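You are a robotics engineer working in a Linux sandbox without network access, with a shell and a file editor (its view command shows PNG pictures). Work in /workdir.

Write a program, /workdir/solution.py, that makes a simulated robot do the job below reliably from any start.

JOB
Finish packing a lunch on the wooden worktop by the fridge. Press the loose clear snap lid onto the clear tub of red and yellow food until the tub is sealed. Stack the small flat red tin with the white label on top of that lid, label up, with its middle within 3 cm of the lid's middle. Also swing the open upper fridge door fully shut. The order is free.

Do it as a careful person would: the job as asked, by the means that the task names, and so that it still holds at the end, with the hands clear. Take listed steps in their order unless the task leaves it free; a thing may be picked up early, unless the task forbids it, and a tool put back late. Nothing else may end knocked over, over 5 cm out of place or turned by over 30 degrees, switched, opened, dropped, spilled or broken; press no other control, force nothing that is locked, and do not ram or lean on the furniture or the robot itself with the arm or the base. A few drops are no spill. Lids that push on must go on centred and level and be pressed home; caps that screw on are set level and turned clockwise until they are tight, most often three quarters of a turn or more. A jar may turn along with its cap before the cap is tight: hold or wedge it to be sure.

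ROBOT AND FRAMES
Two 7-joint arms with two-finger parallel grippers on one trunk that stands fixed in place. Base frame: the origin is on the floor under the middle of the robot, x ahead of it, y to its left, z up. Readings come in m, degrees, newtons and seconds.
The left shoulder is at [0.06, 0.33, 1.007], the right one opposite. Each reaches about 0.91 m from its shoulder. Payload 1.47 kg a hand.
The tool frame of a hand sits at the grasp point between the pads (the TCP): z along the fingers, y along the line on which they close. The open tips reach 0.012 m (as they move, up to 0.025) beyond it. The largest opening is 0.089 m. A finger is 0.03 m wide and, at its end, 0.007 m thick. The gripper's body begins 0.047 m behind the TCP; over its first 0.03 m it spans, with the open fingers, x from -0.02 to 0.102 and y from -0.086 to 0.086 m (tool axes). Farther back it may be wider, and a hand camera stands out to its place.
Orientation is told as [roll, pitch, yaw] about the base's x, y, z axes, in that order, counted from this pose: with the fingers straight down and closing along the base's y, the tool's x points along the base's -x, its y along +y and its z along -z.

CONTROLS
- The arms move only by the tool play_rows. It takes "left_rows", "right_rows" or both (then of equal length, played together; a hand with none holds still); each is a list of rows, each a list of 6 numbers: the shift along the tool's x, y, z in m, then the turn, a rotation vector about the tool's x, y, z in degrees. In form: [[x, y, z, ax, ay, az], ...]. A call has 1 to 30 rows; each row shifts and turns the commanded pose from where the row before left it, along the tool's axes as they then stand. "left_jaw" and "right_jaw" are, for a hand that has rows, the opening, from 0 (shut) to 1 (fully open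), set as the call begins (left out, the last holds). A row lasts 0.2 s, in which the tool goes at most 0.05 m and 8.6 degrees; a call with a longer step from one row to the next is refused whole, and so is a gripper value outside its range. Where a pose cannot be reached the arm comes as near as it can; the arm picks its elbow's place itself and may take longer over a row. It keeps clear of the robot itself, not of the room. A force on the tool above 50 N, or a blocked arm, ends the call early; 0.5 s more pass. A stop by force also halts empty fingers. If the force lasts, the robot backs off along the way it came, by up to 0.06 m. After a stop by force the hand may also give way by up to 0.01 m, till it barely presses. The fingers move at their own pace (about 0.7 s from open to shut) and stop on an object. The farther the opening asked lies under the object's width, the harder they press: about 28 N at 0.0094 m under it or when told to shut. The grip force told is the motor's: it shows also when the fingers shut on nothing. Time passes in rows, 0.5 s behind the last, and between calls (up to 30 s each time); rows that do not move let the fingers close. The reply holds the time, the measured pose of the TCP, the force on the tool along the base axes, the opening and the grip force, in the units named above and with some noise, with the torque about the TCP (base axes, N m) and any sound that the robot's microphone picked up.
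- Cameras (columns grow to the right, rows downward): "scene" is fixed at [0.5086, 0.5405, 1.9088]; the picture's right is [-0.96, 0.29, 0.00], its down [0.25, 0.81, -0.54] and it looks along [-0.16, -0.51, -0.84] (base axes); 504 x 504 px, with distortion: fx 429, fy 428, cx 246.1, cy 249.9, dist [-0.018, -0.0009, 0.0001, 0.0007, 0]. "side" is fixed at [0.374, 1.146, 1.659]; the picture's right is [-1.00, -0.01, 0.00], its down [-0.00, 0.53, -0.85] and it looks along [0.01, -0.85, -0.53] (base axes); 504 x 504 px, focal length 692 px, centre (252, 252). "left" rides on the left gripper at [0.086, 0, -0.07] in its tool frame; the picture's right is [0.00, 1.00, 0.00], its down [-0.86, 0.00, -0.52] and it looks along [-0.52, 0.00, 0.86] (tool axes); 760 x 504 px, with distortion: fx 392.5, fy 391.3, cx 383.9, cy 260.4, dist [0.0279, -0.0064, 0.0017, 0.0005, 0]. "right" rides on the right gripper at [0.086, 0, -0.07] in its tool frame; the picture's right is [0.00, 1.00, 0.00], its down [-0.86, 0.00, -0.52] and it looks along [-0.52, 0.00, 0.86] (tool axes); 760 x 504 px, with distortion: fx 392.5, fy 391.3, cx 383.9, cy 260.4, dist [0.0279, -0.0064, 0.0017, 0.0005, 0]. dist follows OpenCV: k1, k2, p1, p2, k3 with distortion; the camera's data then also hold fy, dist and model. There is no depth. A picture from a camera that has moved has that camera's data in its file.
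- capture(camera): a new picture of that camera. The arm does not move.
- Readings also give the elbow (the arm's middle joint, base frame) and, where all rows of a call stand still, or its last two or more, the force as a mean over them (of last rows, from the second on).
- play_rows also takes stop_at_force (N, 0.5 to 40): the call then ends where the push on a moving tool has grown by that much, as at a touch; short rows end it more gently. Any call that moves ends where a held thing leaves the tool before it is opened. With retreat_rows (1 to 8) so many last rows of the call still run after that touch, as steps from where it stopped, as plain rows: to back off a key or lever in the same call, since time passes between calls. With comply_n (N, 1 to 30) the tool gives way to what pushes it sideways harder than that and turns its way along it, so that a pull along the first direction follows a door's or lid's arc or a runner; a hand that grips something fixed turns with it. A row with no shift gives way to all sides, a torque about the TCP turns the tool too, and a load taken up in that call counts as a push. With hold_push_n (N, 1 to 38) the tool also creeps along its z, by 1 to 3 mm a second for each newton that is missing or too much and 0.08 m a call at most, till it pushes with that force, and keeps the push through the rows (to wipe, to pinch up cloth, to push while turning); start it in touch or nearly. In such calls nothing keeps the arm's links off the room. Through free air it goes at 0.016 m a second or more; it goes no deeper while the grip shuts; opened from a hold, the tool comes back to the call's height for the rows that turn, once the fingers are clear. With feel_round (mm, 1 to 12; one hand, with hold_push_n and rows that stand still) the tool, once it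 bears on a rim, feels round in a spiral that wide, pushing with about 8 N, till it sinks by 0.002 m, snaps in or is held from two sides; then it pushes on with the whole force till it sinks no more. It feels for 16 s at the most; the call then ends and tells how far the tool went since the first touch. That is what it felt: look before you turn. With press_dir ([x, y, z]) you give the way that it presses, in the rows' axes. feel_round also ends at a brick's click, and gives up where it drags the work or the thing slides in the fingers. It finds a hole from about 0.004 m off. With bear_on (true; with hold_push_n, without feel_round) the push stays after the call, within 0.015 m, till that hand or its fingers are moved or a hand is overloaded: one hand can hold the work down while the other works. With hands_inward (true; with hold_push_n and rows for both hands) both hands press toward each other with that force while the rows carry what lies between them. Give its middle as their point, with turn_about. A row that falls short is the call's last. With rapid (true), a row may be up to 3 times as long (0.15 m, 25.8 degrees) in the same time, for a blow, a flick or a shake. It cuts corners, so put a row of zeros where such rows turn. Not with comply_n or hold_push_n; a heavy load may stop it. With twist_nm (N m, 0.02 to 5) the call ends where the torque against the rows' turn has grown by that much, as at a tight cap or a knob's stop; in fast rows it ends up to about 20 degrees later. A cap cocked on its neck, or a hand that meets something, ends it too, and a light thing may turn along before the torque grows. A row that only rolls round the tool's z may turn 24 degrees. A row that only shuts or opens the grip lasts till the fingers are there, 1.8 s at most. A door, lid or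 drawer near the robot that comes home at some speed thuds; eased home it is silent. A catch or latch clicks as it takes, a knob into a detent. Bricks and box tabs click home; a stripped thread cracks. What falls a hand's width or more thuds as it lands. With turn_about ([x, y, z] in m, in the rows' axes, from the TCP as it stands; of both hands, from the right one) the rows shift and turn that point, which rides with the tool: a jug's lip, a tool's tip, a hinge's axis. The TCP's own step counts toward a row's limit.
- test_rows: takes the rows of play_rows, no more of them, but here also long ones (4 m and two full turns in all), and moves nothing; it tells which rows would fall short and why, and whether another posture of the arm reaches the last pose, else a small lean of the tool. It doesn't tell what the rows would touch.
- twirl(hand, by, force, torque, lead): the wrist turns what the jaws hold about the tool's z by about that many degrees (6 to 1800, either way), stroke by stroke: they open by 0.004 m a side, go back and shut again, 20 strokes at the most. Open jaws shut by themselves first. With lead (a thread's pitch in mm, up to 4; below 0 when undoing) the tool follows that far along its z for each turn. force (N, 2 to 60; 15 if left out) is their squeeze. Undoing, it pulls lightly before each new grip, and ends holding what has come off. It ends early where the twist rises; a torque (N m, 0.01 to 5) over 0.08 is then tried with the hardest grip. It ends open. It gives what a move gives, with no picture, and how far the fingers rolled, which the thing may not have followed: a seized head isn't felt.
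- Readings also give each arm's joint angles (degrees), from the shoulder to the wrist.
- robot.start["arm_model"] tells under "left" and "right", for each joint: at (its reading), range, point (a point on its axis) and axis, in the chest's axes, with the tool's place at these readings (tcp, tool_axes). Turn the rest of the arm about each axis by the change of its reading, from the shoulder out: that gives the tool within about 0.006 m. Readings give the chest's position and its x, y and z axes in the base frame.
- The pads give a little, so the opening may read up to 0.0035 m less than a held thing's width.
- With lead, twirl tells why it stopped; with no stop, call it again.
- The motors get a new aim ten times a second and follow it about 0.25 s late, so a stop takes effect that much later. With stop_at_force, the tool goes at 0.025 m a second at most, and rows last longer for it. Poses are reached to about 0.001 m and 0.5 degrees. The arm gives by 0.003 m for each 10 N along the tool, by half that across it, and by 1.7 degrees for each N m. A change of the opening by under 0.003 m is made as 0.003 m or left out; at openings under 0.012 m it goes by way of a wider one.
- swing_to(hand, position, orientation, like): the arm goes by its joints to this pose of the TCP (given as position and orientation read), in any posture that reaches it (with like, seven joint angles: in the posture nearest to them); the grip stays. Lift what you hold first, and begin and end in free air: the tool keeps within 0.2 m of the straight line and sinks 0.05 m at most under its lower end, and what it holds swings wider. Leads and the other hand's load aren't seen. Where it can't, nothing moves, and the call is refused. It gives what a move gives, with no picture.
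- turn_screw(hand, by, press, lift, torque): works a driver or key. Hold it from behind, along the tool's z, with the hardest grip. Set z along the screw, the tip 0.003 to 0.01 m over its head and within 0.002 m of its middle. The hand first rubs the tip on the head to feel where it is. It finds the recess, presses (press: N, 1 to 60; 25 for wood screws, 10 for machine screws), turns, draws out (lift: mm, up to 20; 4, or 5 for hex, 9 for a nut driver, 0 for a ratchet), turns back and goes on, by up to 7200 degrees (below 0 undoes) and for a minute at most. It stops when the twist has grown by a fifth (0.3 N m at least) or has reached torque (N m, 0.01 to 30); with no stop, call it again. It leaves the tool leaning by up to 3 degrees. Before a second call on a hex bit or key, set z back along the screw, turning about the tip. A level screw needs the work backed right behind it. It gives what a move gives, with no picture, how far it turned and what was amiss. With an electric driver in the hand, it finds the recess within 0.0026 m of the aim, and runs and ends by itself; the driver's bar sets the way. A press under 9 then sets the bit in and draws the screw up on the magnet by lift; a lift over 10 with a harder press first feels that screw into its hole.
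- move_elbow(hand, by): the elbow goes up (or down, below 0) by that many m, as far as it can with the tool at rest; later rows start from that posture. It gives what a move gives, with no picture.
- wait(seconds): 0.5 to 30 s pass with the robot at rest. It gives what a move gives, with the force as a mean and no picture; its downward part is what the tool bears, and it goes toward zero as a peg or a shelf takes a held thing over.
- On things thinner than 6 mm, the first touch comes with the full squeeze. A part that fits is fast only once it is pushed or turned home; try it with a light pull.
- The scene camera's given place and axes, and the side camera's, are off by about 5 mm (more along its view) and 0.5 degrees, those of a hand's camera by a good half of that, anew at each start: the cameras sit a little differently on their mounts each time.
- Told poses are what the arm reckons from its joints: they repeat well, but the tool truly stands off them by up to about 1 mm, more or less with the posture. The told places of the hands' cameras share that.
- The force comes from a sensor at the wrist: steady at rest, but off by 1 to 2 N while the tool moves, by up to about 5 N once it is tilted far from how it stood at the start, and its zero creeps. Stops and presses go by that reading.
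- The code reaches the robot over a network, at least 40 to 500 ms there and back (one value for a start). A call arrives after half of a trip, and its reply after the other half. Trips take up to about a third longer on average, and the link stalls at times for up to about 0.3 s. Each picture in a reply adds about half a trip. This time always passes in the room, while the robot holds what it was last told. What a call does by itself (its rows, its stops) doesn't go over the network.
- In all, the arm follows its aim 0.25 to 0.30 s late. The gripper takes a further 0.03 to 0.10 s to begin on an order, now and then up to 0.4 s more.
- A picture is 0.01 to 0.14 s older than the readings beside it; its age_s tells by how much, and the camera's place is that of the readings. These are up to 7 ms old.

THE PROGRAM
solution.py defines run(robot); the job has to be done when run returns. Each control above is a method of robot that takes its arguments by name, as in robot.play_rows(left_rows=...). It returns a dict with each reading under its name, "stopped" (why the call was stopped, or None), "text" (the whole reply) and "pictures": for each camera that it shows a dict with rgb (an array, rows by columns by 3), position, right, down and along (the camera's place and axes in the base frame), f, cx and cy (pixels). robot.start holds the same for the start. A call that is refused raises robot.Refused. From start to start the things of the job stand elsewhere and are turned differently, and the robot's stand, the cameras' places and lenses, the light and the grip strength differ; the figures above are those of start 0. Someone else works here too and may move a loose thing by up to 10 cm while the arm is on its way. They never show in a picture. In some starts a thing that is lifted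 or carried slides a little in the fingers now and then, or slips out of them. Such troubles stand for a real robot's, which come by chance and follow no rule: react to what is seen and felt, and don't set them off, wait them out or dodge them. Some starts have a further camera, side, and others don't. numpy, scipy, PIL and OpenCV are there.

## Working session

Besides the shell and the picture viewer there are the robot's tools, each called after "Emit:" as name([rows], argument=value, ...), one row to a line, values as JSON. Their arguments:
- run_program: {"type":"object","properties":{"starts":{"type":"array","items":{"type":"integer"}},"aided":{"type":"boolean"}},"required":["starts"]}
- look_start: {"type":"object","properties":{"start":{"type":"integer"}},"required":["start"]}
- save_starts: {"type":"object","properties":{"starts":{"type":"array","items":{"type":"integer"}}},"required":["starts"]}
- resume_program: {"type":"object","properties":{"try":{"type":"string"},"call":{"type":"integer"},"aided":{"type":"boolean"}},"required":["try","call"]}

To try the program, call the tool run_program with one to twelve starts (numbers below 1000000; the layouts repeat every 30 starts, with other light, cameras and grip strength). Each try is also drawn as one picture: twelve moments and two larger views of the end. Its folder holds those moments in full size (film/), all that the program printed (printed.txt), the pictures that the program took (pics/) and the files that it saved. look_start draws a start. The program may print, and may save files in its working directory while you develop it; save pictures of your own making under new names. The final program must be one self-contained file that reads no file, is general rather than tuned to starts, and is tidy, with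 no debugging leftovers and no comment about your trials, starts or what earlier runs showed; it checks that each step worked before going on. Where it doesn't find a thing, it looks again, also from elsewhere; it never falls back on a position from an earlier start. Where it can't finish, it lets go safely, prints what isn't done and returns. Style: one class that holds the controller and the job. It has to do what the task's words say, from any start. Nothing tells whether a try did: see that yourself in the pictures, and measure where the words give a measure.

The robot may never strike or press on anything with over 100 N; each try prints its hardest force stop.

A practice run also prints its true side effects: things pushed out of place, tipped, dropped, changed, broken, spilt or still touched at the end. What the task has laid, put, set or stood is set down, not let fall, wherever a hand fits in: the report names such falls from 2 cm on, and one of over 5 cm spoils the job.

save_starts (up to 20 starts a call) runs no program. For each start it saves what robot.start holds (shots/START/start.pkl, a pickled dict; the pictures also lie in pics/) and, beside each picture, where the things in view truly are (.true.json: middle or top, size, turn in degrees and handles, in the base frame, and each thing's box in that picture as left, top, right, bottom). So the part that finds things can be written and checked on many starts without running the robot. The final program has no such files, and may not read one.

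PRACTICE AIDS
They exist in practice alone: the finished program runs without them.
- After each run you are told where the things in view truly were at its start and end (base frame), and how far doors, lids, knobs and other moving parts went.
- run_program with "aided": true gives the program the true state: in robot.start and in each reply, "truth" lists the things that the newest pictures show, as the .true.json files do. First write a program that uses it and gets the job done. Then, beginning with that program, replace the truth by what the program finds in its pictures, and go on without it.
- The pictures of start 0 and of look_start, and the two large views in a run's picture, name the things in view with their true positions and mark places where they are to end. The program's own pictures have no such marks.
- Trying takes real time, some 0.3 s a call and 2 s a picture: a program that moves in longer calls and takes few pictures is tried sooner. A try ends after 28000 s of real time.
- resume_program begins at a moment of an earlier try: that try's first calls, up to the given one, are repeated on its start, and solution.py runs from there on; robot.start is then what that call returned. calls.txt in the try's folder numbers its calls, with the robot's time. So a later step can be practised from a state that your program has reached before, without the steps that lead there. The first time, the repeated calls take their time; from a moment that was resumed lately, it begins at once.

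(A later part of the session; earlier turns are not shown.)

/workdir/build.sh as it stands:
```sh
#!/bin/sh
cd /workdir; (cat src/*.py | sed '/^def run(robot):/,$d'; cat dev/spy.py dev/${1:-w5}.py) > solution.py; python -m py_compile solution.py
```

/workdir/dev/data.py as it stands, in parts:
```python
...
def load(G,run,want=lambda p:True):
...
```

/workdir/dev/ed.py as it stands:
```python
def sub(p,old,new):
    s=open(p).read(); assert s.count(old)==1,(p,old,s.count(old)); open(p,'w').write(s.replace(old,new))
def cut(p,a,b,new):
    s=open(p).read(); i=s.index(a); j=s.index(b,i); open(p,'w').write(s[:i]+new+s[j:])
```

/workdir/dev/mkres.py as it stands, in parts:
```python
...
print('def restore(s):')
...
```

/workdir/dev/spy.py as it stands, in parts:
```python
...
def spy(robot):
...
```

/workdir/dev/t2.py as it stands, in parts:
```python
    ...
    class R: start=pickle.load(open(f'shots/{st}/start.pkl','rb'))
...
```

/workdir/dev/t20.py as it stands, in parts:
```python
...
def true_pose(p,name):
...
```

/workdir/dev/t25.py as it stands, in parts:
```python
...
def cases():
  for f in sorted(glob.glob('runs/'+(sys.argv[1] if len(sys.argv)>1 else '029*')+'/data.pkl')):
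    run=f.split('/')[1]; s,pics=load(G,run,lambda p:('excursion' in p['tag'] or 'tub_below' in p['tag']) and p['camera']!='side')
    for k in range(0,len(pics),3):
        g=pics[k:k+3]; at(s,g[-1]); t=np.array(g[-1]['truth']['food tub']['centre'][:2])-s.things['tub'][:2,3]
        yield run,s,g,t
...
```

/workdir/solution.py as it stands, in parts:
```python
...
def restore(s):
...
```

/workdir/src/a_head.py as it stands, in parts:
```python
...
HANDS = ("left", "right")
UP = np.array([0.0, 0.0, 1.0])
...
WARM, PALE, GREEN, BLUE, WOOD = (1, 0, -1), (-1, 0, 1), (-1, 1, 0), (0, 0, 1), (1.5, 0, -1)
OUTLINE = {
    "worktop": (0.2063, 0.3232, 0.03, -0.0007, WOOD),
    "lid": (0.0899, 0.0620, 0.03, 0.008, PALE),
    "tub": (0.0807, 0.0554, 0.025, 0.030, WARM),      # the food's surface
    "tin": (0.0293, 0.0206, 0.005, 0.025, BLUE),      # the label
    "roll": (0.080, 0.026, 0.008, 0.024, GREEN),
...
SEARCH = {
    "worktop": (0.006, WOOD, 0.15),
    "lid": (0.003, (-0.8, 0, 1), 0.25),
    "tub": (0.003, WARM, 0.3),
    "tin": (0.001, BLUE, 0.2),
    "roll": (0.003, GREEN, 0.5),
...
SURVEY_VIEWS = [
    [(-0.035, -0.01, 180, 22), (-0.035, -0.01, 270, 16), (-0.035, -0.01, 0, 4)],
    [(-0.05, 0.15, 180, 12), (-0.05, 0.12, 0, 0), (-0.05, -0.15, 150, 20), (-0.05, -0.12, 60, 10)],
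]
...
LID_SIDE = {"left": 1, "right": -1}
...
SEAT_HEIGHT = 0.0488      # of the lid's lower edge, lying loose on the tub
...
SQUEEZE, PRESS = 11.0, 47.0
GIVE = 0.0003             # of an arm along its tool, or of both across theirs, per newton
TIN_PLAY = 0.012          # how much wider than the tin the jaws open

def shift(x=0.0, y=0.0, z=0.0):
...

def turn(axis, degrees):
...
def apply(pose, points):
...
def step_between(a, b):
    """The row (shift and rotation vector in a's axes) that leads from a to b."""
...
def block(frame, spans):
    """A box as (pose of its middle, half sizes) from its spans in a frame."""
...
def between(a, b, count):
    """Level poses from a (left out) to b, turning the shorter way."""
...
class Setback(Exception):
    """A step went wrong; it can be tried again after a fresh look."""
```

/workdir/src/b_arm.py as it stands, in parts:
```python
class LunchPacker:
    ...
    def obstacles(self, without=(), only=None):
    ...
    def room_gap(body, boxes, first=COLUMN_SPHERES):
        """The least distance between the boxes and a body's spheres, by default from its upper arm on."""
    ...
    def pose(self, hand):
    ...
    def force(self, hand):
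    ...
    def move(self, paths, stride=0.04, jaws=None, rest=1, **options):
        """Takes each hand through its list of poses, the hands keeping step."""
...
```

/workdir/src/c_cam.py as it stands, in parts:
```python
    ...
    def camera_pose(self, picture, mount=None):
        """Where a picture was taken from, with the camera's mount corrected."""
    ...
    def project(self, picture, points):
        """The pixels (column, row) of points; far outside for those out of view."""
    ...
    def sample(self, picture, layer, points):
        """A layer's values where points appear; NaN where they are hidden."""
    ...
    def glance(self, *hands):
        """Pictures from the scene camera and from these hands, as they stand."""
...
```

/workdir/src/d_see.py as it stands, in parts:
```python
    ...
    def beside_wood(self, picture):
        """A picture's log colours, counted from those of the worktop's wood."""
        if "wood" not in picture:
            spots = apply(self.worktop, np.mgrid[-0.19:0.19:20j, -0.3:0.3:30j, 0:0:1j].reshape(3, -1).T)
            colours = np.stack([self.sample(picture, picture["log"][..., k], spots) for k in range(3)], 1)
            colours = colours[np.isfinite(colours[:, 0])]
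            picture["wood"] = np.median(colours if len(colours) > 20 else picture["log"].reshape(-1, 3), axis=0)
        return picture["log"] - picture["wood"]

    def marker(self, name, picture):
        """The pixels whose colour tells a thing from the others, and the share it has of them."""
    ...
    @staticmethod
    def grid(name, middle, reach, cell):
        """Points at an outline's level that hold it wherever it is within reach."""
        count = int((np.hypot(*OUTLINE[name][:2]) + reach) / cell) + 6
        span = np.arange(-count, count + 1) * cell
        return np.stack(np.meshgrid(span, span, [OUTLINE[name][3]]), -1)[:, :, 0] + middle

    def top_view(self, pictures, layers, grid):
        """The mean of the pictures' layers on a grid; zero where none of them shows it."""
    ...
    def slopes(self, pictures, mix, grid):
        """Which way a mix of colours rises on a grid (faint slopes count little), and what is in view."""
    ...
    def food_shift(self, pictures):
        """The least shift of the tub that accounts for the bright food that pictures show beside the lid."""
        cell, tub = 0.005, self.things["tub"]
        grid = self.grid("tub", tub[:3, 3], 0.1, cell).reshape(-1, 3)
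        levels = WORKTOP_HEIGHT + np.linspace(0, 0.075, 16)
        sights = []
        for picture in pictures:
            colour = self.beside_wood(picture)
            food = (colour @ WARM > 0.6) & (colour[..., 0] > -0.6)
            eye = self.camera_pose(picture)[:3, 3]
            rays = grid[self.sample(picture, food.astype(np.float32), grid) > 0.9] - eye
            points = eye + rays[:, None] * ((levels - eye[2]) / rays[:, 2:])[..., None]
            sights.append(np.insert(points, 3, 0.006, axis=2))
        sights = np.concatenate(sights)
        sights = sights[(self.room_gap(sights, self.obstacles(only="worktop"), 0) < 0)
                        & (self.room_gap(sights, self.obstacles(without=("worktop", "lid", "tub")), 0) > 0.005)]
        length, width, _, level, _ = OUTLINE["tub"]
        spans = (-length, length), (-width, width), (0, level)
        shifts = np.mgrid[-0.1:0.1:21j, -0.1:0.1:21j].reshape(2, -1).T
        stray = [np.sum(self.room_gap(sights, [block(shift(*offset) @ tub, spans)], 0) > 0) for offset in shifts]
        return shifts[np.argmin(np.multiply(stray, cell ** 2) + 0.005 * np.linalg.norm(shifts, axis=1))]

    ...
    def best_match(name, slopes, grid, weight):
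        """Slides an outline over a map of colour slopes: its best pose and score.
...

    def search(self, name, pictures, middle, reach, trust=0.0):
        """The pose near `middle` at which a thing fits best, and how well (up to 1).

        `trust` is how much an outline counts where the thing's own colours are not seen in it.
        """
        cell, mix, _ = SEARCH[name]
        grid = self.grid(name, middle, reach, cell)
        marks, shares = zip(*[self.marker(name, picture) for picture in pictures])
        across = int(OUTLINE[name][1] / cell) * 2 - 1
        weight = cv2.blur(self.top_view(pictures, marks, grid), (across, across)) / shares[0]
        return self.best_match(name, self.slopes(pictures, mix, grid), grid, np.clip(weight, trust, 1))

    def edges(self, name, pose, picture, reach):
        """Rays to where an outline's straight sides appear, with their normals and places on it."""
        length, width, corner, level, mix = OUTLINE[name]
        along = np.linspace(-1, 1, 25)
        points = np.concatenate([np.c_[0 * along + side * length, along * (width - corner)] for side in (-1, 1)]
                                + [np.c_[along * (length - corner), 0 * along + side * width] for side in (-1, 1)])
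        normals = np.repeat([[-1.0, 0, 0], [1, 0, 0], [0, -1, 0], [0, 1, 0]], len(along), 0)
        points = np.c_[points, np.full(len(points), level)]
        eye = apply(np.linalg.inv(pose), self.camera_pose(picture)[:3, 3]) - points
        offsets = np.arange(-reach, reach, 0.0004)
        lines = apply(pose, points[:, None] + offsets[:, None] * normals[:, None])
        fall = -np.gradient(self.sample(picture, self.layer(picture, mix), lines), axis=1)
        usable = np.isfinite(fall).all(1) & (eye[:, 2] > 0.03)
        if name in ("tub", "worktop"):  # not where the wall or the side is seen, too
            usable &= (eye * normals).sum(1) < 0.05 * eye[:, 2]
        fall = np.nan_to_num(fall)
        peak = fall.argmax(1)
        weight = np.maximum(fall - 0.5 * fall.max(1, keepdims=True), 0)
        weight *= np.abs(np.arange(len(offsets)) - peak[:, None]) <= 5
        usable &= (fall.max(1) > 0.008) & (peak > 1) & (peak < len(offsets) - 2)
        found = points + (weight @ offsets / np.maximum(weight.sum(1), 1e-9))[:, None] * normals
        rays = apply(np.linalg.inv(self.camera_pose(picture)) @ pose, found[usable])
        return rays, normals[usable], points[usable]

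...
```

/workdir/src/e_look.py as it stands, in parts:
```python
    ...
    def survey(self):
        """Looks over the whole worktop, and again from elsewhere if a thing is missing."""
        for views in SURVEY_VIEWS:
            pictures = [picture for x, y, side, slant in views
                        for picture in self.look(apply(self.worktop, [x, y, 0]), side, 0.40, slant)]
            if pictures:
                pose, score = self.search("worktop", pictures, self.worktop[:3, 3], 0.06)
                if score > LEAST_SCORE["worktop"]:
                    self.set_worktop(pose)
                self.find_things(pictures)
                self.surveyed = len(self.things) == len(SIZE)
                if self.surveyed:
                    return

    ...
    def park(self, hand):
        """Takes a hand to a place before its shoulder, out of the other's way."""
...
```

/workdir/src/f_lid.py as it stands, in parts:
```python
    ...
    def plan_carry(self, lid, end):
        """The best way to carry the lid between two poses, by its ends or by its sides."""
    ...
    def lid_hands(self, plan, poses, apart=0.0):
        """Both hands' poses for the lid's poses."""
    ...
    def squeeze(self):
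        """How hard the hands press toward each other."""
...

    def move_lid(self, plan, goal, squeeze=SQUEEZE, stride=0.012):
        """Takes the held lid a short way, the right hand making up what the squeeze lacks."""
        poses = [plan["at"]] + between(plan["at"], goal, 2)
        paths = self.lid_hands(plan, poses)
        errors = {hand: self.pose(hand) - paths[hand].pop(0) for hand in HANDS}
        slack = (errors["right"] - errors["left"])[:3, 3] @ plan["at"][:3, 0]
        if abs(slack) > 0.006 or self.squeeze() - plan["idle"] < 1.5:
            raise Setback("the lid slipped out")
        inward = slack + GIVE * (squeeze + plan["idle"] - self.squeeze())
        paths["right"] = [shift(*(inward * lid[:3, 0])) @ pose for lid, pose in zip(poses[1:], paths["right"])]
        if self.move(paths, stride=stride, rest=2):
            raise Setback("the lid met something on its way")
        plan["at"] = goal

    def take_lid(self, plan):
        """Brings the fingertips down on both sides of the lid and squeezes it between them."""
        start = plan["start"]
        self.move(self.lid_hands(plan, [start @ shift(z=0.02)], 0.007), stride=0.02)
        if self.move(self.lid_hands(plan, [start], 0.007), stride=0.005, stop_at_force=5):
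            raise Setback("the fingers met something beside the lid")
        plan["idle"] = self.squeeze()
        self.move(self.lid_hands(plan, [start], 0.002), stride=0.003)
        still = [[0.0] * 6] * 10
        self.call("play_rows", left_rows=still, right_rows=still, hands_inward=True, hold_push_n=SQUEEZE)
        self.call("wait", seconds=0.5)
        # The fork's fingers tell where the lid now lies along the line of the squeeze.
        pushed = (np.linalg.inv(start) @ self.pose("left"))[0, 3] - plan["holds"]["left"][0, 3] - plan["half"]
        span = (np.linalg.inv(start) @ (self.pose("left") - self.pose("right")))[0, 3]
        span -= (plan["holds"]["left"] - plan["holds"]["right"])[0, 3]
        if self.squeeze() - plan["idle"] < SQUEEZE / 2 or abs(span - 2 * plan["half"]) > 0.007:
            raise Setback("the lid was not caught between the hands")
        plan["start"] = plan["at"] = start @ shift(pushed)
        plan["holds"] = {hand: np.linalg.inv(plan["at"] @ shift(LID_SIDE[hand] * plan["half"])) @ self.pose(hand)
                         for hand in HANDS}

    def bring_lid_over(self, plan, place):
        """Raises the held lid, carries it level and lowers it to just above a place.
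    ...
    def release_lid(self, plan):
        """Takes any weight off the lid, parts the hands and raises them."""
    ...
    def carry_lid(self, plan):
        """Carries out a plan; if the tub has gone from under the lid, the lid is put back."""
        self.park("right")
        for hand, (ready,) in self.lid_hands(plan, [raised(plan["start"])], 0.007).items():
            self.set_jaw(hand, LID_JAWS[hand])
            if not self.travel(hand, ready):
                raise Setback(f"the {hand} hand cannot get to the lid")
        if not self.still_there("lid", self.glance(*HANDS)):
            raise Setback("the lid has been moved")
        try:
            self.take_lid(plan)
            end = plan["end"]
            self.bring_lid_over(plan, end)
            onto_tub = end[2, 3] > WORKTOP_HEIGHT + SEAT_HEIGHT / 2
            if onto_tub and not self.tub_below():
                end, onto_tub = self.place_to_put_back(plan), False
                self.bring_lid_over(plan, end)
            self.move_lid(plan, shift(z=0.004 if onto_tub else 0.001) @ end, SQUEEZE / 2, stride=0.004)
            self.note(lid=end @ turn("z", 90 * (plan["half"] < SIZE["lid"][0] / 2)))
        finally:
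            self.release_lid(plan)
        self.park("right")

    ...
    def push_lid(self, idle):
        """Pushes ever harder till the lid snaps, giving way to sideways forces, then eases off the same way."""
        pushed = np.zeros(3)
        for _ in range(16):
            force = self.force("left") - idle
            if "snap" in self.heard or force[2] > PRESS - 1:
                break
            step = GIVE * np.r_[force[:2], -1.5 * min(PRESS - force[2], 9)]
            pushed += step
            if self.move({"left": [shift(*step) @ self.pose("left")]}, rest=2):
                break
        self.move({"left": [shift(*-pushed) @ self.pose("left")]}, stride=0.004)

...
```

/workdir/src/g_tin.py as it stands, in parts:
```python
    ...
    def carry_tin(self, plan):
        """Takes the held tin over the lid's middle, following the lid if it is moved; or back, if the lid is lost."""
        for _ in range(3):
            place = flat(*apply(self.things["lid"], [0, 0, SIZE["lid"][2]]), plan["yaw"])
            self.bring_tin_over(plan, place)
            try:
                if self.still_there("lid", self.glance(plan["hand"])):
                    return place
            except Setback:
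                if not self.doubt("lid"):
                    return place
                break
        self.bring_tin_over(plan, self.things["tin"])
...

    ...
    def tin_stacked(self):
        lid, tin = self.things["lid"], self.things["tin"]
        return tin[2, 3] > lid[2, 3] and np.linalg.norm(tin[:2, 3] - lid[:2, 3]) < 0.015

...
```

View /tmp/m.png

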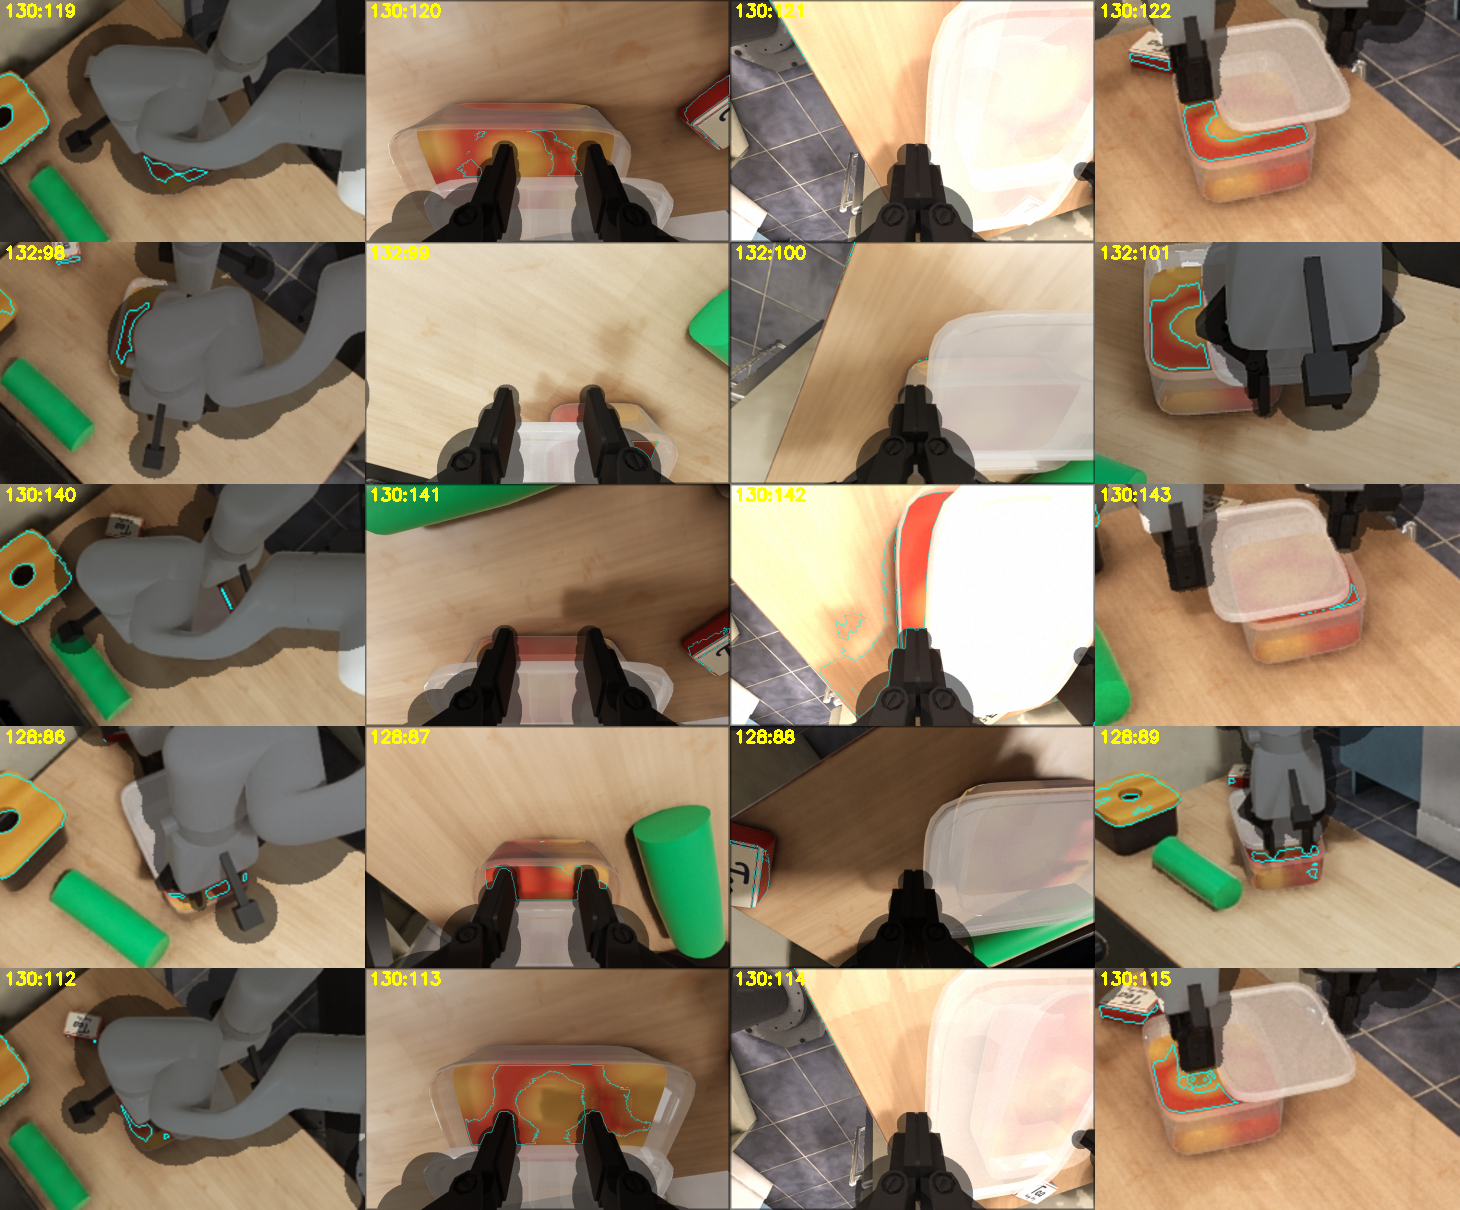

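```bash
cd /workdir && PYTHONPATH=dev python - <<'E'
from ed import *
sub('src/d_see.py','''            colours = colours[np.isfinite(colours[:, 0])]
''','''            colours = colours[np.nan_to_num(colours[:, 0], nan=np.inf) < np.log(255)]
''')
E
cat > dev/t27.py <<'E'
from t20 import *
import glob
F=[];W=[]
H={k:np.zeros((70,70)) for k in ('food','wood')}; bins=np.linspace(-0.4,1.0,71)
for f in sorted(glob.glob('runs/02[489]*/data.pkl')):
    run=f.split('/')[1]; s,pics=load(G,run,lambda p:('excursion' in p['tag'] or 'tub_below' in p['tag']) and p['camera']!='side')
    for p in pics:
        at(s,p); s.things['tub']=true_pose(p,'tub'); c=s.beside_wood(p)
        grid=s.grid('tub',s.things['tub'][:3,3],0.12,0.004).reshape(-1,3); eye=s.camera_pose(p)[:3,3]; rays=grid-eye
        pts=eye+rays[:,None]*((0.9+np.linspace(0,0.075,16)-eye[2])/rays[:,2:])[...,None]; S=np.insert(pts,3,0.0,axis=2)
        q=dict(p); q['clear']=np.pad(np.ones((p['clear'].shape[0]-6,p['clear'].shape[1]-6),np.uint8),3)
        col=np.stack([s.sample(q,c[...,k],grid) for k in range(3)],1); ok=np.isfinite(col[:,0])&(col[:,0]>-0.8)&(s.room_gap(S,s.obstacles(only='worktop'),0)<1e-4)&(s.room_gap(S,s.obstacles(without=('worktop','tub','lid')),0)>0.012)
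        g=s.room_gap(S,[block(s.things['tub'],((-.081,.081),(-.055,.055),(0,.03)))],0)
        for k,m in (('food',ok&(g<0)),('wood',ok&(g>0.012))):
            H[k]+=np.histogram2d(np.clip(col[m,0]-col[m,1],-.39,.99),np.clip(col[m,1]-col[m,2],-.39,.99),[bins,bins])[0]
        m=ok&(g>0.012); n=((col[m,0]-col[m,1]>0.25)|(col[m,0]-col[m,2]>0.5)).sum()
        if n>5: print(run,p['n'],p['camera'],n,end=' | ')
im=np.zeros((70,70,3)); im[...,2]=np.log1p(H['food'])/7; im[...,1]=np.log1p(H['wood'])/7
im=cv2.resize((np.clip(im,0,1)*255).astype(np.uint8),(700,700),interpolation=0)
for v in np.arange(-0.2,1,0.2):
    x=int((v+.4)/1.4*700); cv2.line(im,(x,0),(x,700),(90,90,90)); cv2.line(im,(0,x),(700,x),(90,90,90)); cv2.putText(im,'%.1f'%v,(x,12),0,.4,(255,255,255)); cv2.putText(im,'%.1f'%v,(0,x),0,.4,(255,255,255))
cv2.imwrite('/tmp/m.png',im)
E
python dev/t27.py
```

```text
024_start120 55 left 9 | 024_start120 165 left 7 | 024_start133 59 right 24 | 028_start121 58 right 18 | 028_start121 109 right 39 | 028_start122 102 right 614 | 028_start123 63 right 19 | 028_start124 99 left 7 | 028_start125 96 right 248 | 028_start126 57 right 28 | 029_start128 74 right 72 | 029_start128 81 right 73 | 029_start128 88 right 142 | 029_start128 96 right 89 | 029_start129 72 right 88 | 029_start129 86 right 142 | 029_start129 93 right 22 | 029_start129 100 right 418 | 029_start130 121 right 10 | 029_start131 69 right 11 | 029_start131 75 left 6 | 029_start131 76 right 74 | 029_start131 83 right 102 | 029_start131 90 right 162 | 029_start131 97 right 202 | 029_start131 105 right 123 | 029_start132 65 right 33 | 029_start132 72 right 11 | 029_start132 107 right 6 | 
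```

View /tmp/m.png

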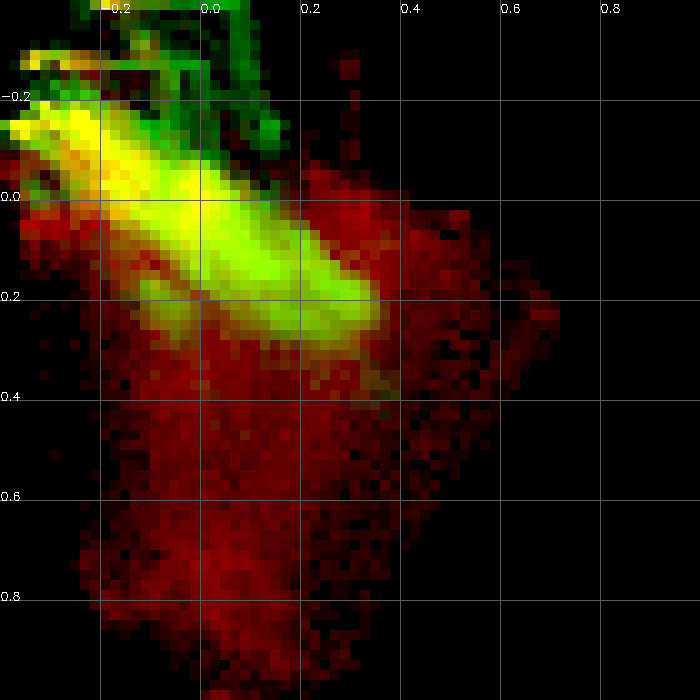

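```bash
cd /workdir && PYTHONPATH=dev python - <<'E'
from ed import *
sub('src/d_see.py','''            food = (colour @ WARM > 0.6) & (colour[..., 0] > -0.6)
''','''            red, yellow = colour @ (1, -1, 0), colour @ (0, 1, -1)
            food = ((red - 0.3 * yellow > 0.32) | (yellow - np.abs(red) > 0.23)) & (colour[..., 0] > -0.8)
''')
sub('src/d_see.py','''rays = grid[self.sample(picture, food.astype(np.float32), grid) > 0.9] - eye''','''rays = grid[map_coordinates(food, self.project(picture, grid).T[::-1], order=0)] - eye''')
sub('src/d_see.py','''        return shifts[np.argmin''','''        self.dbg = stray[220], min(stray)
        return shifts[np.argmin''')
E
cat > dev/t25.py <<'E'
from t20 import *
import glob
def cases():
  for f in sorted(glob.glob('runs/'+(sys.argv[1] if len(sys.argv)>1 else '029*')+'/data.pkl')):
    run=f.split('/')[1]; s,pics=load(G,run,lambda p:('excursion' in p['tag'] or 'tub_below' in p['tag']) and p['camera']!='side')
    n=2 if run[:3]=='028' else 3
    for k in range(0,len(pics),n):
        g=pics[k:k+n]; at(s,g[-1]); t=np.array(g[-1]['truth']['food tub']['centre'][:2])-s.things['tub'][:2,3]
        yield run,s,g,t
if __name__=='__main__':
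    for run,s,g,t in cases():
        print(run[9:],g[0]['n'],'true',(t*100).round(),'all',s.food_shift(g)*100,*s.dbg,*['%s %d'%(p['camera'],(s.food_shift([p]),s.dbg[0])[1]) for p in g])
E
python dev/t25.py '02[89]*'
```

```text
121 57 true [6. 1.] all [5. 3.] 64 0 left 64 right 0
121 108 true [ 0. -0.] all [0. 0.] 0 0 left 0 right 0
122 101 true [-0. -0.] all [0. 0.] 0 0 left 0 right 0
123 62 true [ 0. -0.] all [0. 0.] 0 0 left 0 right 0
124 99 true [ 0. -0.] all [0. 0.] 0 0 left 0 right 0
125 95 true [-0. -0.] all [0. 0.] 0 0 left 0 right 0
126 56 true [0. 0.] all [0. 0.] 0 0 left 0 right 0
128 65 true [ 8. -4.] all [ 8. -3.] 268 0 scene 239 left 4 right 25
128 72 true [3. 1.] all [2. 2.] 88 0 scene 74 left 14 right 0
128 79 true [2. 4.] all [2. 3.] 143 0 scene 92 left 51 right 0
128 86 true [-1.  3.] all [-1.  2.] 26 0 scene 6 left 20 right 0
128 94 true [-0. -0.] all [0. 0.] 0 0 scene 0 left 0 right 0
129 70 true [ 1. -1.] all [ 0. -1.] 4 0 scene 0 left 0 right 4
129 77 true [9. 1.] all [8. 2.] 355 0 scene 208 left 99 right 48
129 84 true [1. 2.] all [1. 1.] 10 5 scene 0 left 5 right 5
129 91 true [-1.  4.] all [0. 2.] 67 0 scene 29 left 38 right 0
129 98 true [-5.  4.] all [-4.  2.] 190 0 scene 57 left 121 right 12
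129 106 true [-0.  0.] all [0. 0.] 0 0 scene 0 left 0 right 0
130 112 true [6. 2.] all [6. 2.] 185 0 scene 54 left 131 right 0
130 119 true [2. 4.] all [2. 4.] 95 0 scene 70 left 25 right 0
130 126 true [-2.  6.] all [-2.  5.] 187 0 scene 125 left 62 right 0
130 133 true [-5.  3.] all [-5.  2.] 104 0 scene 50 left 0 right 54
130 140 true [-2. -1.] all [-2.  0.] 46 0 scene 18 left 0 right 28
130 147 true [ 1. -3.] all [ 1. -2.] 5 0 scene 0 left 5 right 0
130 154 true [ 3. -1.] all [ 2. -1.] 37 0 scene 0 left 37 right 0
130 162 true [-0.  0.] all [0. 0.] 0 0 scene 0 left 0 right 0
131 67 true [ 5. -7.] all [ 5. -7.] 507 0 scene 95 left 0 right 412
131 74 true [ 2. -0.] all [1. 0.] 10 0 scene 4 left 0 right 6
131 81 true [2. 2.] all [2. 1.] 53 0 scene 38 left 15 right 0
131 88 true [1. 9.] all [1. 8.] 358 0 scene 236 left 122 right 0
131 95 true [-1.  1.] all [-1.  1.] 16 0 scene 10 left 6 right 0
131 103 true [-0. -0.] all [0. 0.] 0 0 scene 0 left 0 right 0
132 63 true [6. 7.] all [6. 6.] 438 5 scene 162 left 271 right 5
132 70 true [-0.  5.] all [0. 3.] 95 0 scene 52 left 43 right 0
132 77 true [-2.  2.] all [-2.  1.] 70 0 scene 11 left 32 right 27
132 84 true [-2.  0.] all [-1.  1.] 19 0 scene 0 left 2 right 17
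132 91 true [ 0. -2.] all [ 0. -1.] 3 0 scene 0 left 0 right 3
132 98 true [ 4. -4.] all [ 4. -4.] 119 3 scene 102 left 14 right 3
132 105 true [2. 0.] all [1. 0.] 4 0 scene 0 left 4 right 0
132 113 true [-0.  0.] all [0. 0.] 0 0 scene 0 left 0 right 0
```

```bash
cd /workdir && PYTHONPATH=dev python - <<'E'
from ed import *
sub('src/d_see.py','''        self.dbg = stray[220], min(stray)
''','')
sub('src/d_see.py','+ 0.005 * np.linalg.norm(shifts','+ 0.0075 * np.linalg.norm(shifts')
E
cat > dev/w10.py <<'E'
def run(robot):
    r,s=spy(robot)
    line=s.pose('left')[:3,3]-s.pose('right')[:3,3]; line/=np.linalg.norm(line)
    P={h:s.pose(h)[:3,3] for h in HANDS}
    def show(c): print('%.0f sq %.1f'%(c,s.squeeze()),*['%s along %.1f z %.1f F%s T%s'%(h,(s.pose(h)[:3,3]-P[h])@line*1e3,(s.pose(h)[2,3]-P[h][2])*1e3,s.force(h),s.state[h+'_wrist_torque']) for h in HANDS])
    show(0); c=0
    for d in (-1,-1,-1,1,1,1,1,1,1,1,1,1):
        s.move({h:[shift(*(LID_SIDE[h]*d*0.0005*line))@s.pose(h)] for h in HANDS},rest=3); c+=d; show(c)
E
./build.sh w10
```

```text
(no output)
```

Emit:
resume_program(try="029_start127", call=61)

```text
start 127: the program ran to its end; ended at 134 s after 12 calls; force stops 0; side effects: food tub/cap is still touched; picture: runs/032_start127/film.png
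truly, at the start (base frame, m): fridge door middle [0.669, -0.622, 1.262], turned to 35.0 degrees (shut 0.0, open 112.0); food tub middle [0.453, 0.199, 0.927], turned -53.0 degrees; tea tin middle [0.602, 0.094, 0.913], turned -101.0 degrees; lid middle [0.332, 0.332, 0.905], turned 45.0 degrees; caddy lid middle [0.757, 0.218, 0.968], turned 45.0 degrees; bin bag roll middle [0.63, 0.36, 0.922], turned 135.0 degrees
truly, at the end (base frame, m): fridge door middle [0.755, -0.471, 1.262], turned to 0.0 degrees (shut 0.0, open 112.0); food tub middle [0.453, 0.199, 0.927], turned -53.0 degrees; tea tin middle [0.602, 0.094, 0.913], turned -101.0 degrees; lid middle [0.381, 0.278, 0.991], turned 79.0 degrees; bin bag roll middle [0.63, 0.36, 0.922], turned 135.0 degrees; utensil unit top drawer middle [0.505, 0.346, 0.767], slid to 0.0 (shut 0.0, open 0.384); caddy lid middle [0.757, 0.218, 0.968], turned 45.0 degrees; tea bag caddy middle [0.757, 0.218, 0.931], turned 45.0 degrees
truly, parts that move: fridge door turns from 0 (shut) to 112 (open) degrees: 35 at the start, 0 to 35 on the way, 0 at the end; utensil unit top drawer slides from 0 (shut) to 384 (open) mm: 0 at the start, 0 to 0 on the way, 0 at the end
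0 sq 8.9 left along 0.0 z 0.0 F[3.1 8.1 0.3] T[0.2, -0.12, 0.25] right along 0.0 z 0.0 F[-3.6 -8.8  0.3] T[-0.12, 0.05, 0.06]
-1 sq 9.3 left along -0.2 z 0.2 F[3.2 8.4 0.2] T[0.19, -0.11, 0.26] right along -0.1 z 0.0 F[-3.7 -9.2  0.2] T[-0.11, 0.03, 0.06]
-2 sq 11.2 left along -0.4 z 0.5 F[ 4.1 10.3  0.4] T[0.24, -0.08, 0.32] right along -0.0 z 0.0 F[ -4.  -10.9   0.1] T[-0.17, 0.09, 0.07]
-3 sq 11.9 left along -0.2 z 0.6 F[ 4.1 10.8  0.5] T[0.31, -0.12, 0.34] right along 0.3 z 0.4 F[ -4.6 -11.8   0.1] T[-0.19, 0.06, 0.09]
-2 sq 11.5 left along -0.5 z 0.6 F[ 3.9 10.4  0.6] T[0.28, -0.11, 0.32] right along 0.1 z -0.5 F[ -4.5 -11.3   0.3] T[-0.16, 0.02, 0.08]
-1 sq 11.5 left along -0.5 z 0.6 F[ 3.8 10.4  0.5] T[0.28, -0.13, 0.33] right along 0.0 z -0.4 F[ -4.6 -11.3  -0.1] T[-0.16, 0.01, 0.07]
0 sq 9.4 left along -0.3 z 0.0 F[3.2 8.5 0.3] T[0.2, -0.11, 0.27] right along -0.1 z 0.4 F[-3.5 -9.4  0.2] T[-0.09, 0.05, 0.07]
1 sq 9.1 left along -0.3 z -0.3 F[2.9 8.3 0.3] T[0.18, -0.12, 0.25] right along -0.0 z 0.4 F[-3.5 -8.9  0.2] T[-0.12, 0.01, 0.06]
2 sq 7.9 left along 0.1 z -0.4 F[2.5 7.2 0.3] T[0.14, -0.11, 0.21] right along 0.0 z 0.4 F[-3.1 -7.8  0.3] T[-0.08, 0.02, 0.05]
3 sq 7.0 left along -0.5 z -0.4 F[2.3 6.  0.4] T[0.16, -0.08, 0.2] right along -0.5 z 0.5 F[-2.9 -7.2  0.3] T[-0.01, 0.0, 0.06]
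4 sq 5.4 left along -0.2 z 0.1 F[1.7 4.6 0.3] T[0.13, -0.07, 0.15] right along -0.5 z 1.3 F[-2.3 -5.6  0.2] T[-0.01, -0.01, 0.03]
5 sq 5.2 left along -0.0 z -0.2 F[1.7 4.5 0.7] T[0.13, -0.08, 0.15] right along -0.4 z 1.4 F[-2.1 -5.3  0.2] T[-0.02, 0.0, 0.04]
6 sq 3.2 left along 0.4 z -0.7 F[0.9 2.5 0.3] T[0.13, -0.08, 0.09] right along -0.4 z 1.6 F[-1.6 -3.6  0.2] T[0.02, -0.02, 0.02]
```

```bash
cd /workdir && PYTHONPATH=dev python - <<'E'
from ed import *
sub('src/a_head.py','''GIVE = 0.0003             # of an arm along its tool, or of both across theirs, per newton
''','''GIVE = 0.0004             # of an arm, per newton
TWIST_GIVE = 2.0          # of a wrist, per newton metre
''')
cut('src/f_lid.py','    def move_lid','    def take_lid','''    def move_lid(self, plan, goal, squeeze=SQUEEZE, stride=0.012):
        """Takes the held lid a short way, making up what the squeeze lacks and turning the fork to bear evenly."""
        poses = between(plan["at"], goal, 2)
        due = {hand: pose for hand, (pose,) in self.lid_hands(plan, [plan["at"]]).items()}
        errors = {hand: (self.pose(hand) - due[hand])[:3, 3] @ plan["at"][:3, 0] for hand in HANDS}
        slack = errors["right"] - errors["left"]
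        if abs(slack) > 0.006 or self.squeeze() - plan["idle"] < 1.5:
            raise Setback("the lid slipped out")
        roll = step_between(due["left"], self.pose("left"))[5] - TWIST_GIVE * self.state["left_wrist_torque"][2]
        paths = self.lid_hands(plan, poses, GIVE * (self.squeeze() - plan["idle"] - squeeze))
        paths["left"] = [pose @ turn("z", roll) for pose in paths["left"]]
        paths["right"] = [shift(*(slack * lid[:3, 0])) @ pose for lid, pose in zip(poses, paths["right"])]
        if self.move(paths, stride=stride, rest=2):
            raise Setback("the lid met something on its way")
        plan["at"] = goal

''')
sub('src/f_lid.py','step = GIVE * np.r_[force[:2], -1.5 * min(PRESS - force[2], 9)]','step = GIVE * np.r_[0.75 * force[:2], -1.1 * min(PRESS - force[2], 9)]')
sub('src/e_look.py','''        for views in SURVEY_VIEWS:
''','''        self.park("right")
        for views in SURVEY_VIEWS:
''')
sub('src/g_tin.py','self.glance(plan["hand"]))','self.glance(plan["hand"]), within=0.016)')
sub('src/g_tin.py','lid[:2, 3]) < 0.015','lid[:2, 3]) < 0.02')
E
(python dev/mkres.py 029_start127 50; cat <<'E'
def run(robot):
    r,s=spy(robot); restore(s)
    plan,m=s.plan_carry(s.things['lid'],s.things['tub']@shift(z=SEAT_HEIGHT))
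    ml=s.move_lid
    def f(*a,**k):
        ml(*a,**k); e={h:step_between(plan['at'],s.pose(h)@np.linalg.inv(plan['holds'][h])@shift(-LID_SIDE[h]*plan['half'])) for h in HANDS}
        print('%.1f Tz %.2f'%(s.squeeze()-plan['idle'],s.state['left_wrist_torque'][2]),*['%s %s %.1f'%(h,(e[h][:3]*1e3).round(1),e[h][5]) for h in HANDS])
    s.move_lid=f
    s.take_lid(plan); s.bring_lid_over(plan,plan['end'])
    s.move_lid(plan, shift(z=0.004) @ plan['end'], SQUEEZE / 2, stride=0.004); s.release_lid(plan)
E
) > dev/w10.py; ./build.sh w10
```

```text
(no output)
```

Emit:
resume_program(try="029_start127", call=50)

```text
start 127: the program ran to its end; ended at 135 s after 22 calls; force stops 0; side effects: none; picture: runs/033_start127/film.png
truly, at the start (base frame, m): fridge door middle [0.669, -0.622, 1.262], turned to 35.0 degrees (shut 0.0, open 112.0); food tub middle [0.453, 0.199, 0.927], turned -53.0 degrees; tea tin middle [0.602, 0.094, 0.913], turned -101.0 degrees; lid middle [0.332, 0.332, 0.905], turned 45.0 degrees; caddy lid middle [0.757, 0.218, 0.968], turned 45.0 degrees; bin bag roll middle [0.63, 0.36, 0.922], turned 135.0 degrees
truly, at the end (base frame, m): fridge door middle [0.755, -0.471, 1.262], turned to 0.0 degrees (shut 0.0, open 112.0); food tub middle [0.453, 0.199, 0.927], turned -53.0 degrees; tea tin middle [0.602, 0.094, 0.913], turned -101.0 degrees; lid middle [0.45, 0.2, 0.956], turned 128.0 degrees; caddy lid middle [0.757, 0.218, 0.968], turned 45.0 degrees; bin bag roll middle [0.63, 0.36, 0.922], turned 135.0 degrees; tea bag caddy middle [0.757, 0.218, 0.931], turned 45.0 degrees; utensil unit top drawer middle [0.505, 0.346, 0.767], slid to 0.0 (shut 0.0, open 0.384)
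truly, parts that move: fridge door turns from 0 (shut) to 112 (open) degrees: 35 at the start, 0 to 35 on the way, 0 at the end; utensil unit top drawer slides from 0 (shut) to 384 (open) mm: 0 at the start, 0 to 0 on the way, 0 at the end; utensil unit middle drawer slides from 0 (shut) to 384 (open) mm: 0 at the start, 0 to 0 on the way, 0 at the end
8.8 Tz -0.12 left [-0.6  0.3 -0.7] 0.0 right [-0.5  0.7 -2.3] 0.1
10.0 Tz 0.03 left [-0.2  0.2 -0.2] -0.2 right [0.1 0.4 0.7] -0.1
10.2 Tz 0.24 left [0.5 0.3 0.6] 0.2 right [ 0.5 -0.3 -0.8] 0.1
11.9 Tz 0.08 left [-0.1 -0.9 -0.3] 0.8 right [ 0.4 -2.5 -1. ] -0.2
10.2 Tz 0.13 left [-0.  -0.1  0.2] 0.7 right [-0.1 -1.4  0.4] 0.0
10.1 Tz -0.01 left [-0.5 -1.1 -0.8] 0.8 right [-0.  -2.7 -0. ] -0.2
9.1 Tz -0.09 left [-0.3 -0.5 -0.9] 0.8 right [ 0.1 -1.5 -0.1] -0.0
10.8 Tz -0.03 left [-0.8 -1.   0.4] 0.9 right [-0.  -2.6  0. ] -0.3
10.5 Tz -0.14 left [-0.3  0.1 -0.9] 0.5 right [ 0.6 -0.9 -0.5] -0.2
9.8 Tz -0.01 left [-0.2 -0.5  0.6] 0.3 right [ 0.5 -0.3  1. ] 0.0
10.5 Tz 0.06 left [-0.3 -0.7 -0.8] 0.6 right [ 0.7 -1.4  0.5] -0.0
10.6 Tz -0.07 left [-0.1  0.3 -0.5] 0.3 right [ 1.4  0.1 -0.7] -0.0
8.5 Tz -0.01 left [ 0.4 -0.4  1.2] 0.5 right [ 1.6 -0.8  0.8] 0.1
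7.0 Tz -0.02 left [ 0.3 -0.6 -0.3] 0.1 right [ 1.5  0.  -0.2] 0.1
6.0 Tz -0.07 left [ 0.5 -0.1  0. ] 0.1 right [1.5 0.3 1. ] 0.1
```

```bash
cd /workdir && PYTHONPATH=dev python - <<'E'
from ed import *
cut('src/d_see.py','    def search(','    def edges(','''    def search(self, name, pictures, middle, reach, trust=0.0, tilt=np.eye(4)):
        """The pose near `middle` at which a thing fits best, and how well (up to 1).

        `trust` is how much an outline counts where the thing's own colours are not seen in it.
        """
        cell, mix, _ = SEARCH[name]
        plane, grid = shift(*middle) @ tilt, self.grid(name, reach, cell)
        marks, shares = zip(*[self.marker(name, picture) for picture in pictures])
        across = int(OUTLINE[name][1] / cell) * 2 - 1
        weight = cv2.blur(self.top_view(pictures, marks, apply(plane, grid)), (across, across)) / shares[0]
        pose, score = self.best_match(name, self.slopes(pictures, mix, apply(plane, grid)), grid, np.clip(weight, trust, 1))
        return plane @ pose, score

''')
sub('src/d_see.py','def grid(name, middle, reach, cell):','def grid(name, reach, cell):')
sub('src/d_see.py','[:, :, 0] + middle','[:, :, 0]')
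sub('src/d_see.py','self.grid("tub", tub[:3, 3], 0.1, cell).reshape(-1, 3)','self.grid("tub", 0.1, cell).reshape(-1, 3) + tub[:3, 3]')
E
cat > dev/t28.py <<'E'
from t20 import *
for run in sys.argv[1:]:
  s,pics=load(G,run,lambda p:'survey>look' in p['tag'])
  groups=[]
  for p in pics:
    if groups and p['n']-groups[-1][-1]['n']<12 and len(groups[-1])<4: groups[-1].append(p)
    else: groups.append([p])
  for g in groups[:5]:
    at(s,g[-1]); T=g[-1]['truth']['lid']; mid=s.worktop[:3,3]; out=[]
    for h in (0,0.025,0.0488):
        p,sc=s.search('lid',g,mid+h*UP,0.36,0.6*(h>0)); out.append('%s %.2f'%(p[:2,3],sc))
        if h==0.025: rough=p[:3,3]
    t0=time.time(); R=[]
    for tilt,side in itertools.product((12,24,36),range(0,360,45)):
        p,sc=s.search('lid',g,np.r_[rough[:2],.9+0.075*np.sin(np.radians(tilt))],0.03,0.6,turn('z',side)@turn('y',tilt)); R.append((sc,tilt,side,p[:3,3]))
    R.sort(key=lambda r:-r[0])
    print(run,g[0]['n'],len(g),'true',T['centre'],T['tilt'],*out,'|',*['%.2f %d %d %s'%r for r in R[:2]],'%.0fs'%(time.time()-t0))
E
python dev/t28.py 029_start127 029_start131
```

```text
029_start127 3 3 true [0.332, 0.332, 0.905] 0 [0.332 0.331] 0.63 [0.344 0.322] 0.22 [0.356 0.313] 0.22 | 0.43 12 180 [0.338 0.331 0.914] 0.41 12 225 [0.338 0.328 0.916] 7s
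029_start127 70 3 true [0.387, 0.277, 0.945] 25 [0.372 0.261] 0.27 [0.375 0.27 ] 0.22 [0.381 0.279] 0.21 | 0.65 24 135 [0.385 0.276 0.932] 0.48 12 135 [0.377 0.272 0.916] 6s
029_start127 223 4 true [0.387, 0.277, 0.945] 25 [0.372 0.264] 0.13 [0.387 0.27 ] 0.21 [0.387 0.276] 0.25 | 0.51 24 135 [0.389 0.276 0.929] 0.34 24 180 [0.39  0.27  0.932] 7s
029_start127 241 4 true [0.387, 0.277, 0.945] 25 [0.207 0.531] 0.16 [0.387 0.264] 0.18 [0.225 0.516] 0.23 | 0.36 12 135 [0.371 0.268 0.912] 0.36 12 180 [0.367 0.261 0.911] 7s
029_start127 257 4 true [0.387, 0.277, 0.945] 25 [ 0.483 -0.039] 0.13 [0.387 0.27 ] 0.29 [0.387 0.273] 0.36 | 0.55 24 135 [0.387 0.274 0.929] 0.40 24 90 [0.387 0.273 0.929] 6s
029_start131 3 3 true [0.332, 0.262, 0.905] 0 [0.335 0.262] 0.36 [0.842 0.025] 0.12 [0.806 0.022] 0.13 | 0.15 36 180 [0.869 0.052 0.963] 0.15 36 45 [0.869 0.035 0.925] 6s
029_start131 156 3 true [0.525, 0.124, 0.952] 0 [ 0.818 -0.017] 0.05 [0.527 0.124] 0.19 [0.527 0.127] 0.47 | 0.20 24 135 [0.529 0.122 0.932] 0.20 24 180 [0.53  0.124 0.932] 7s
```

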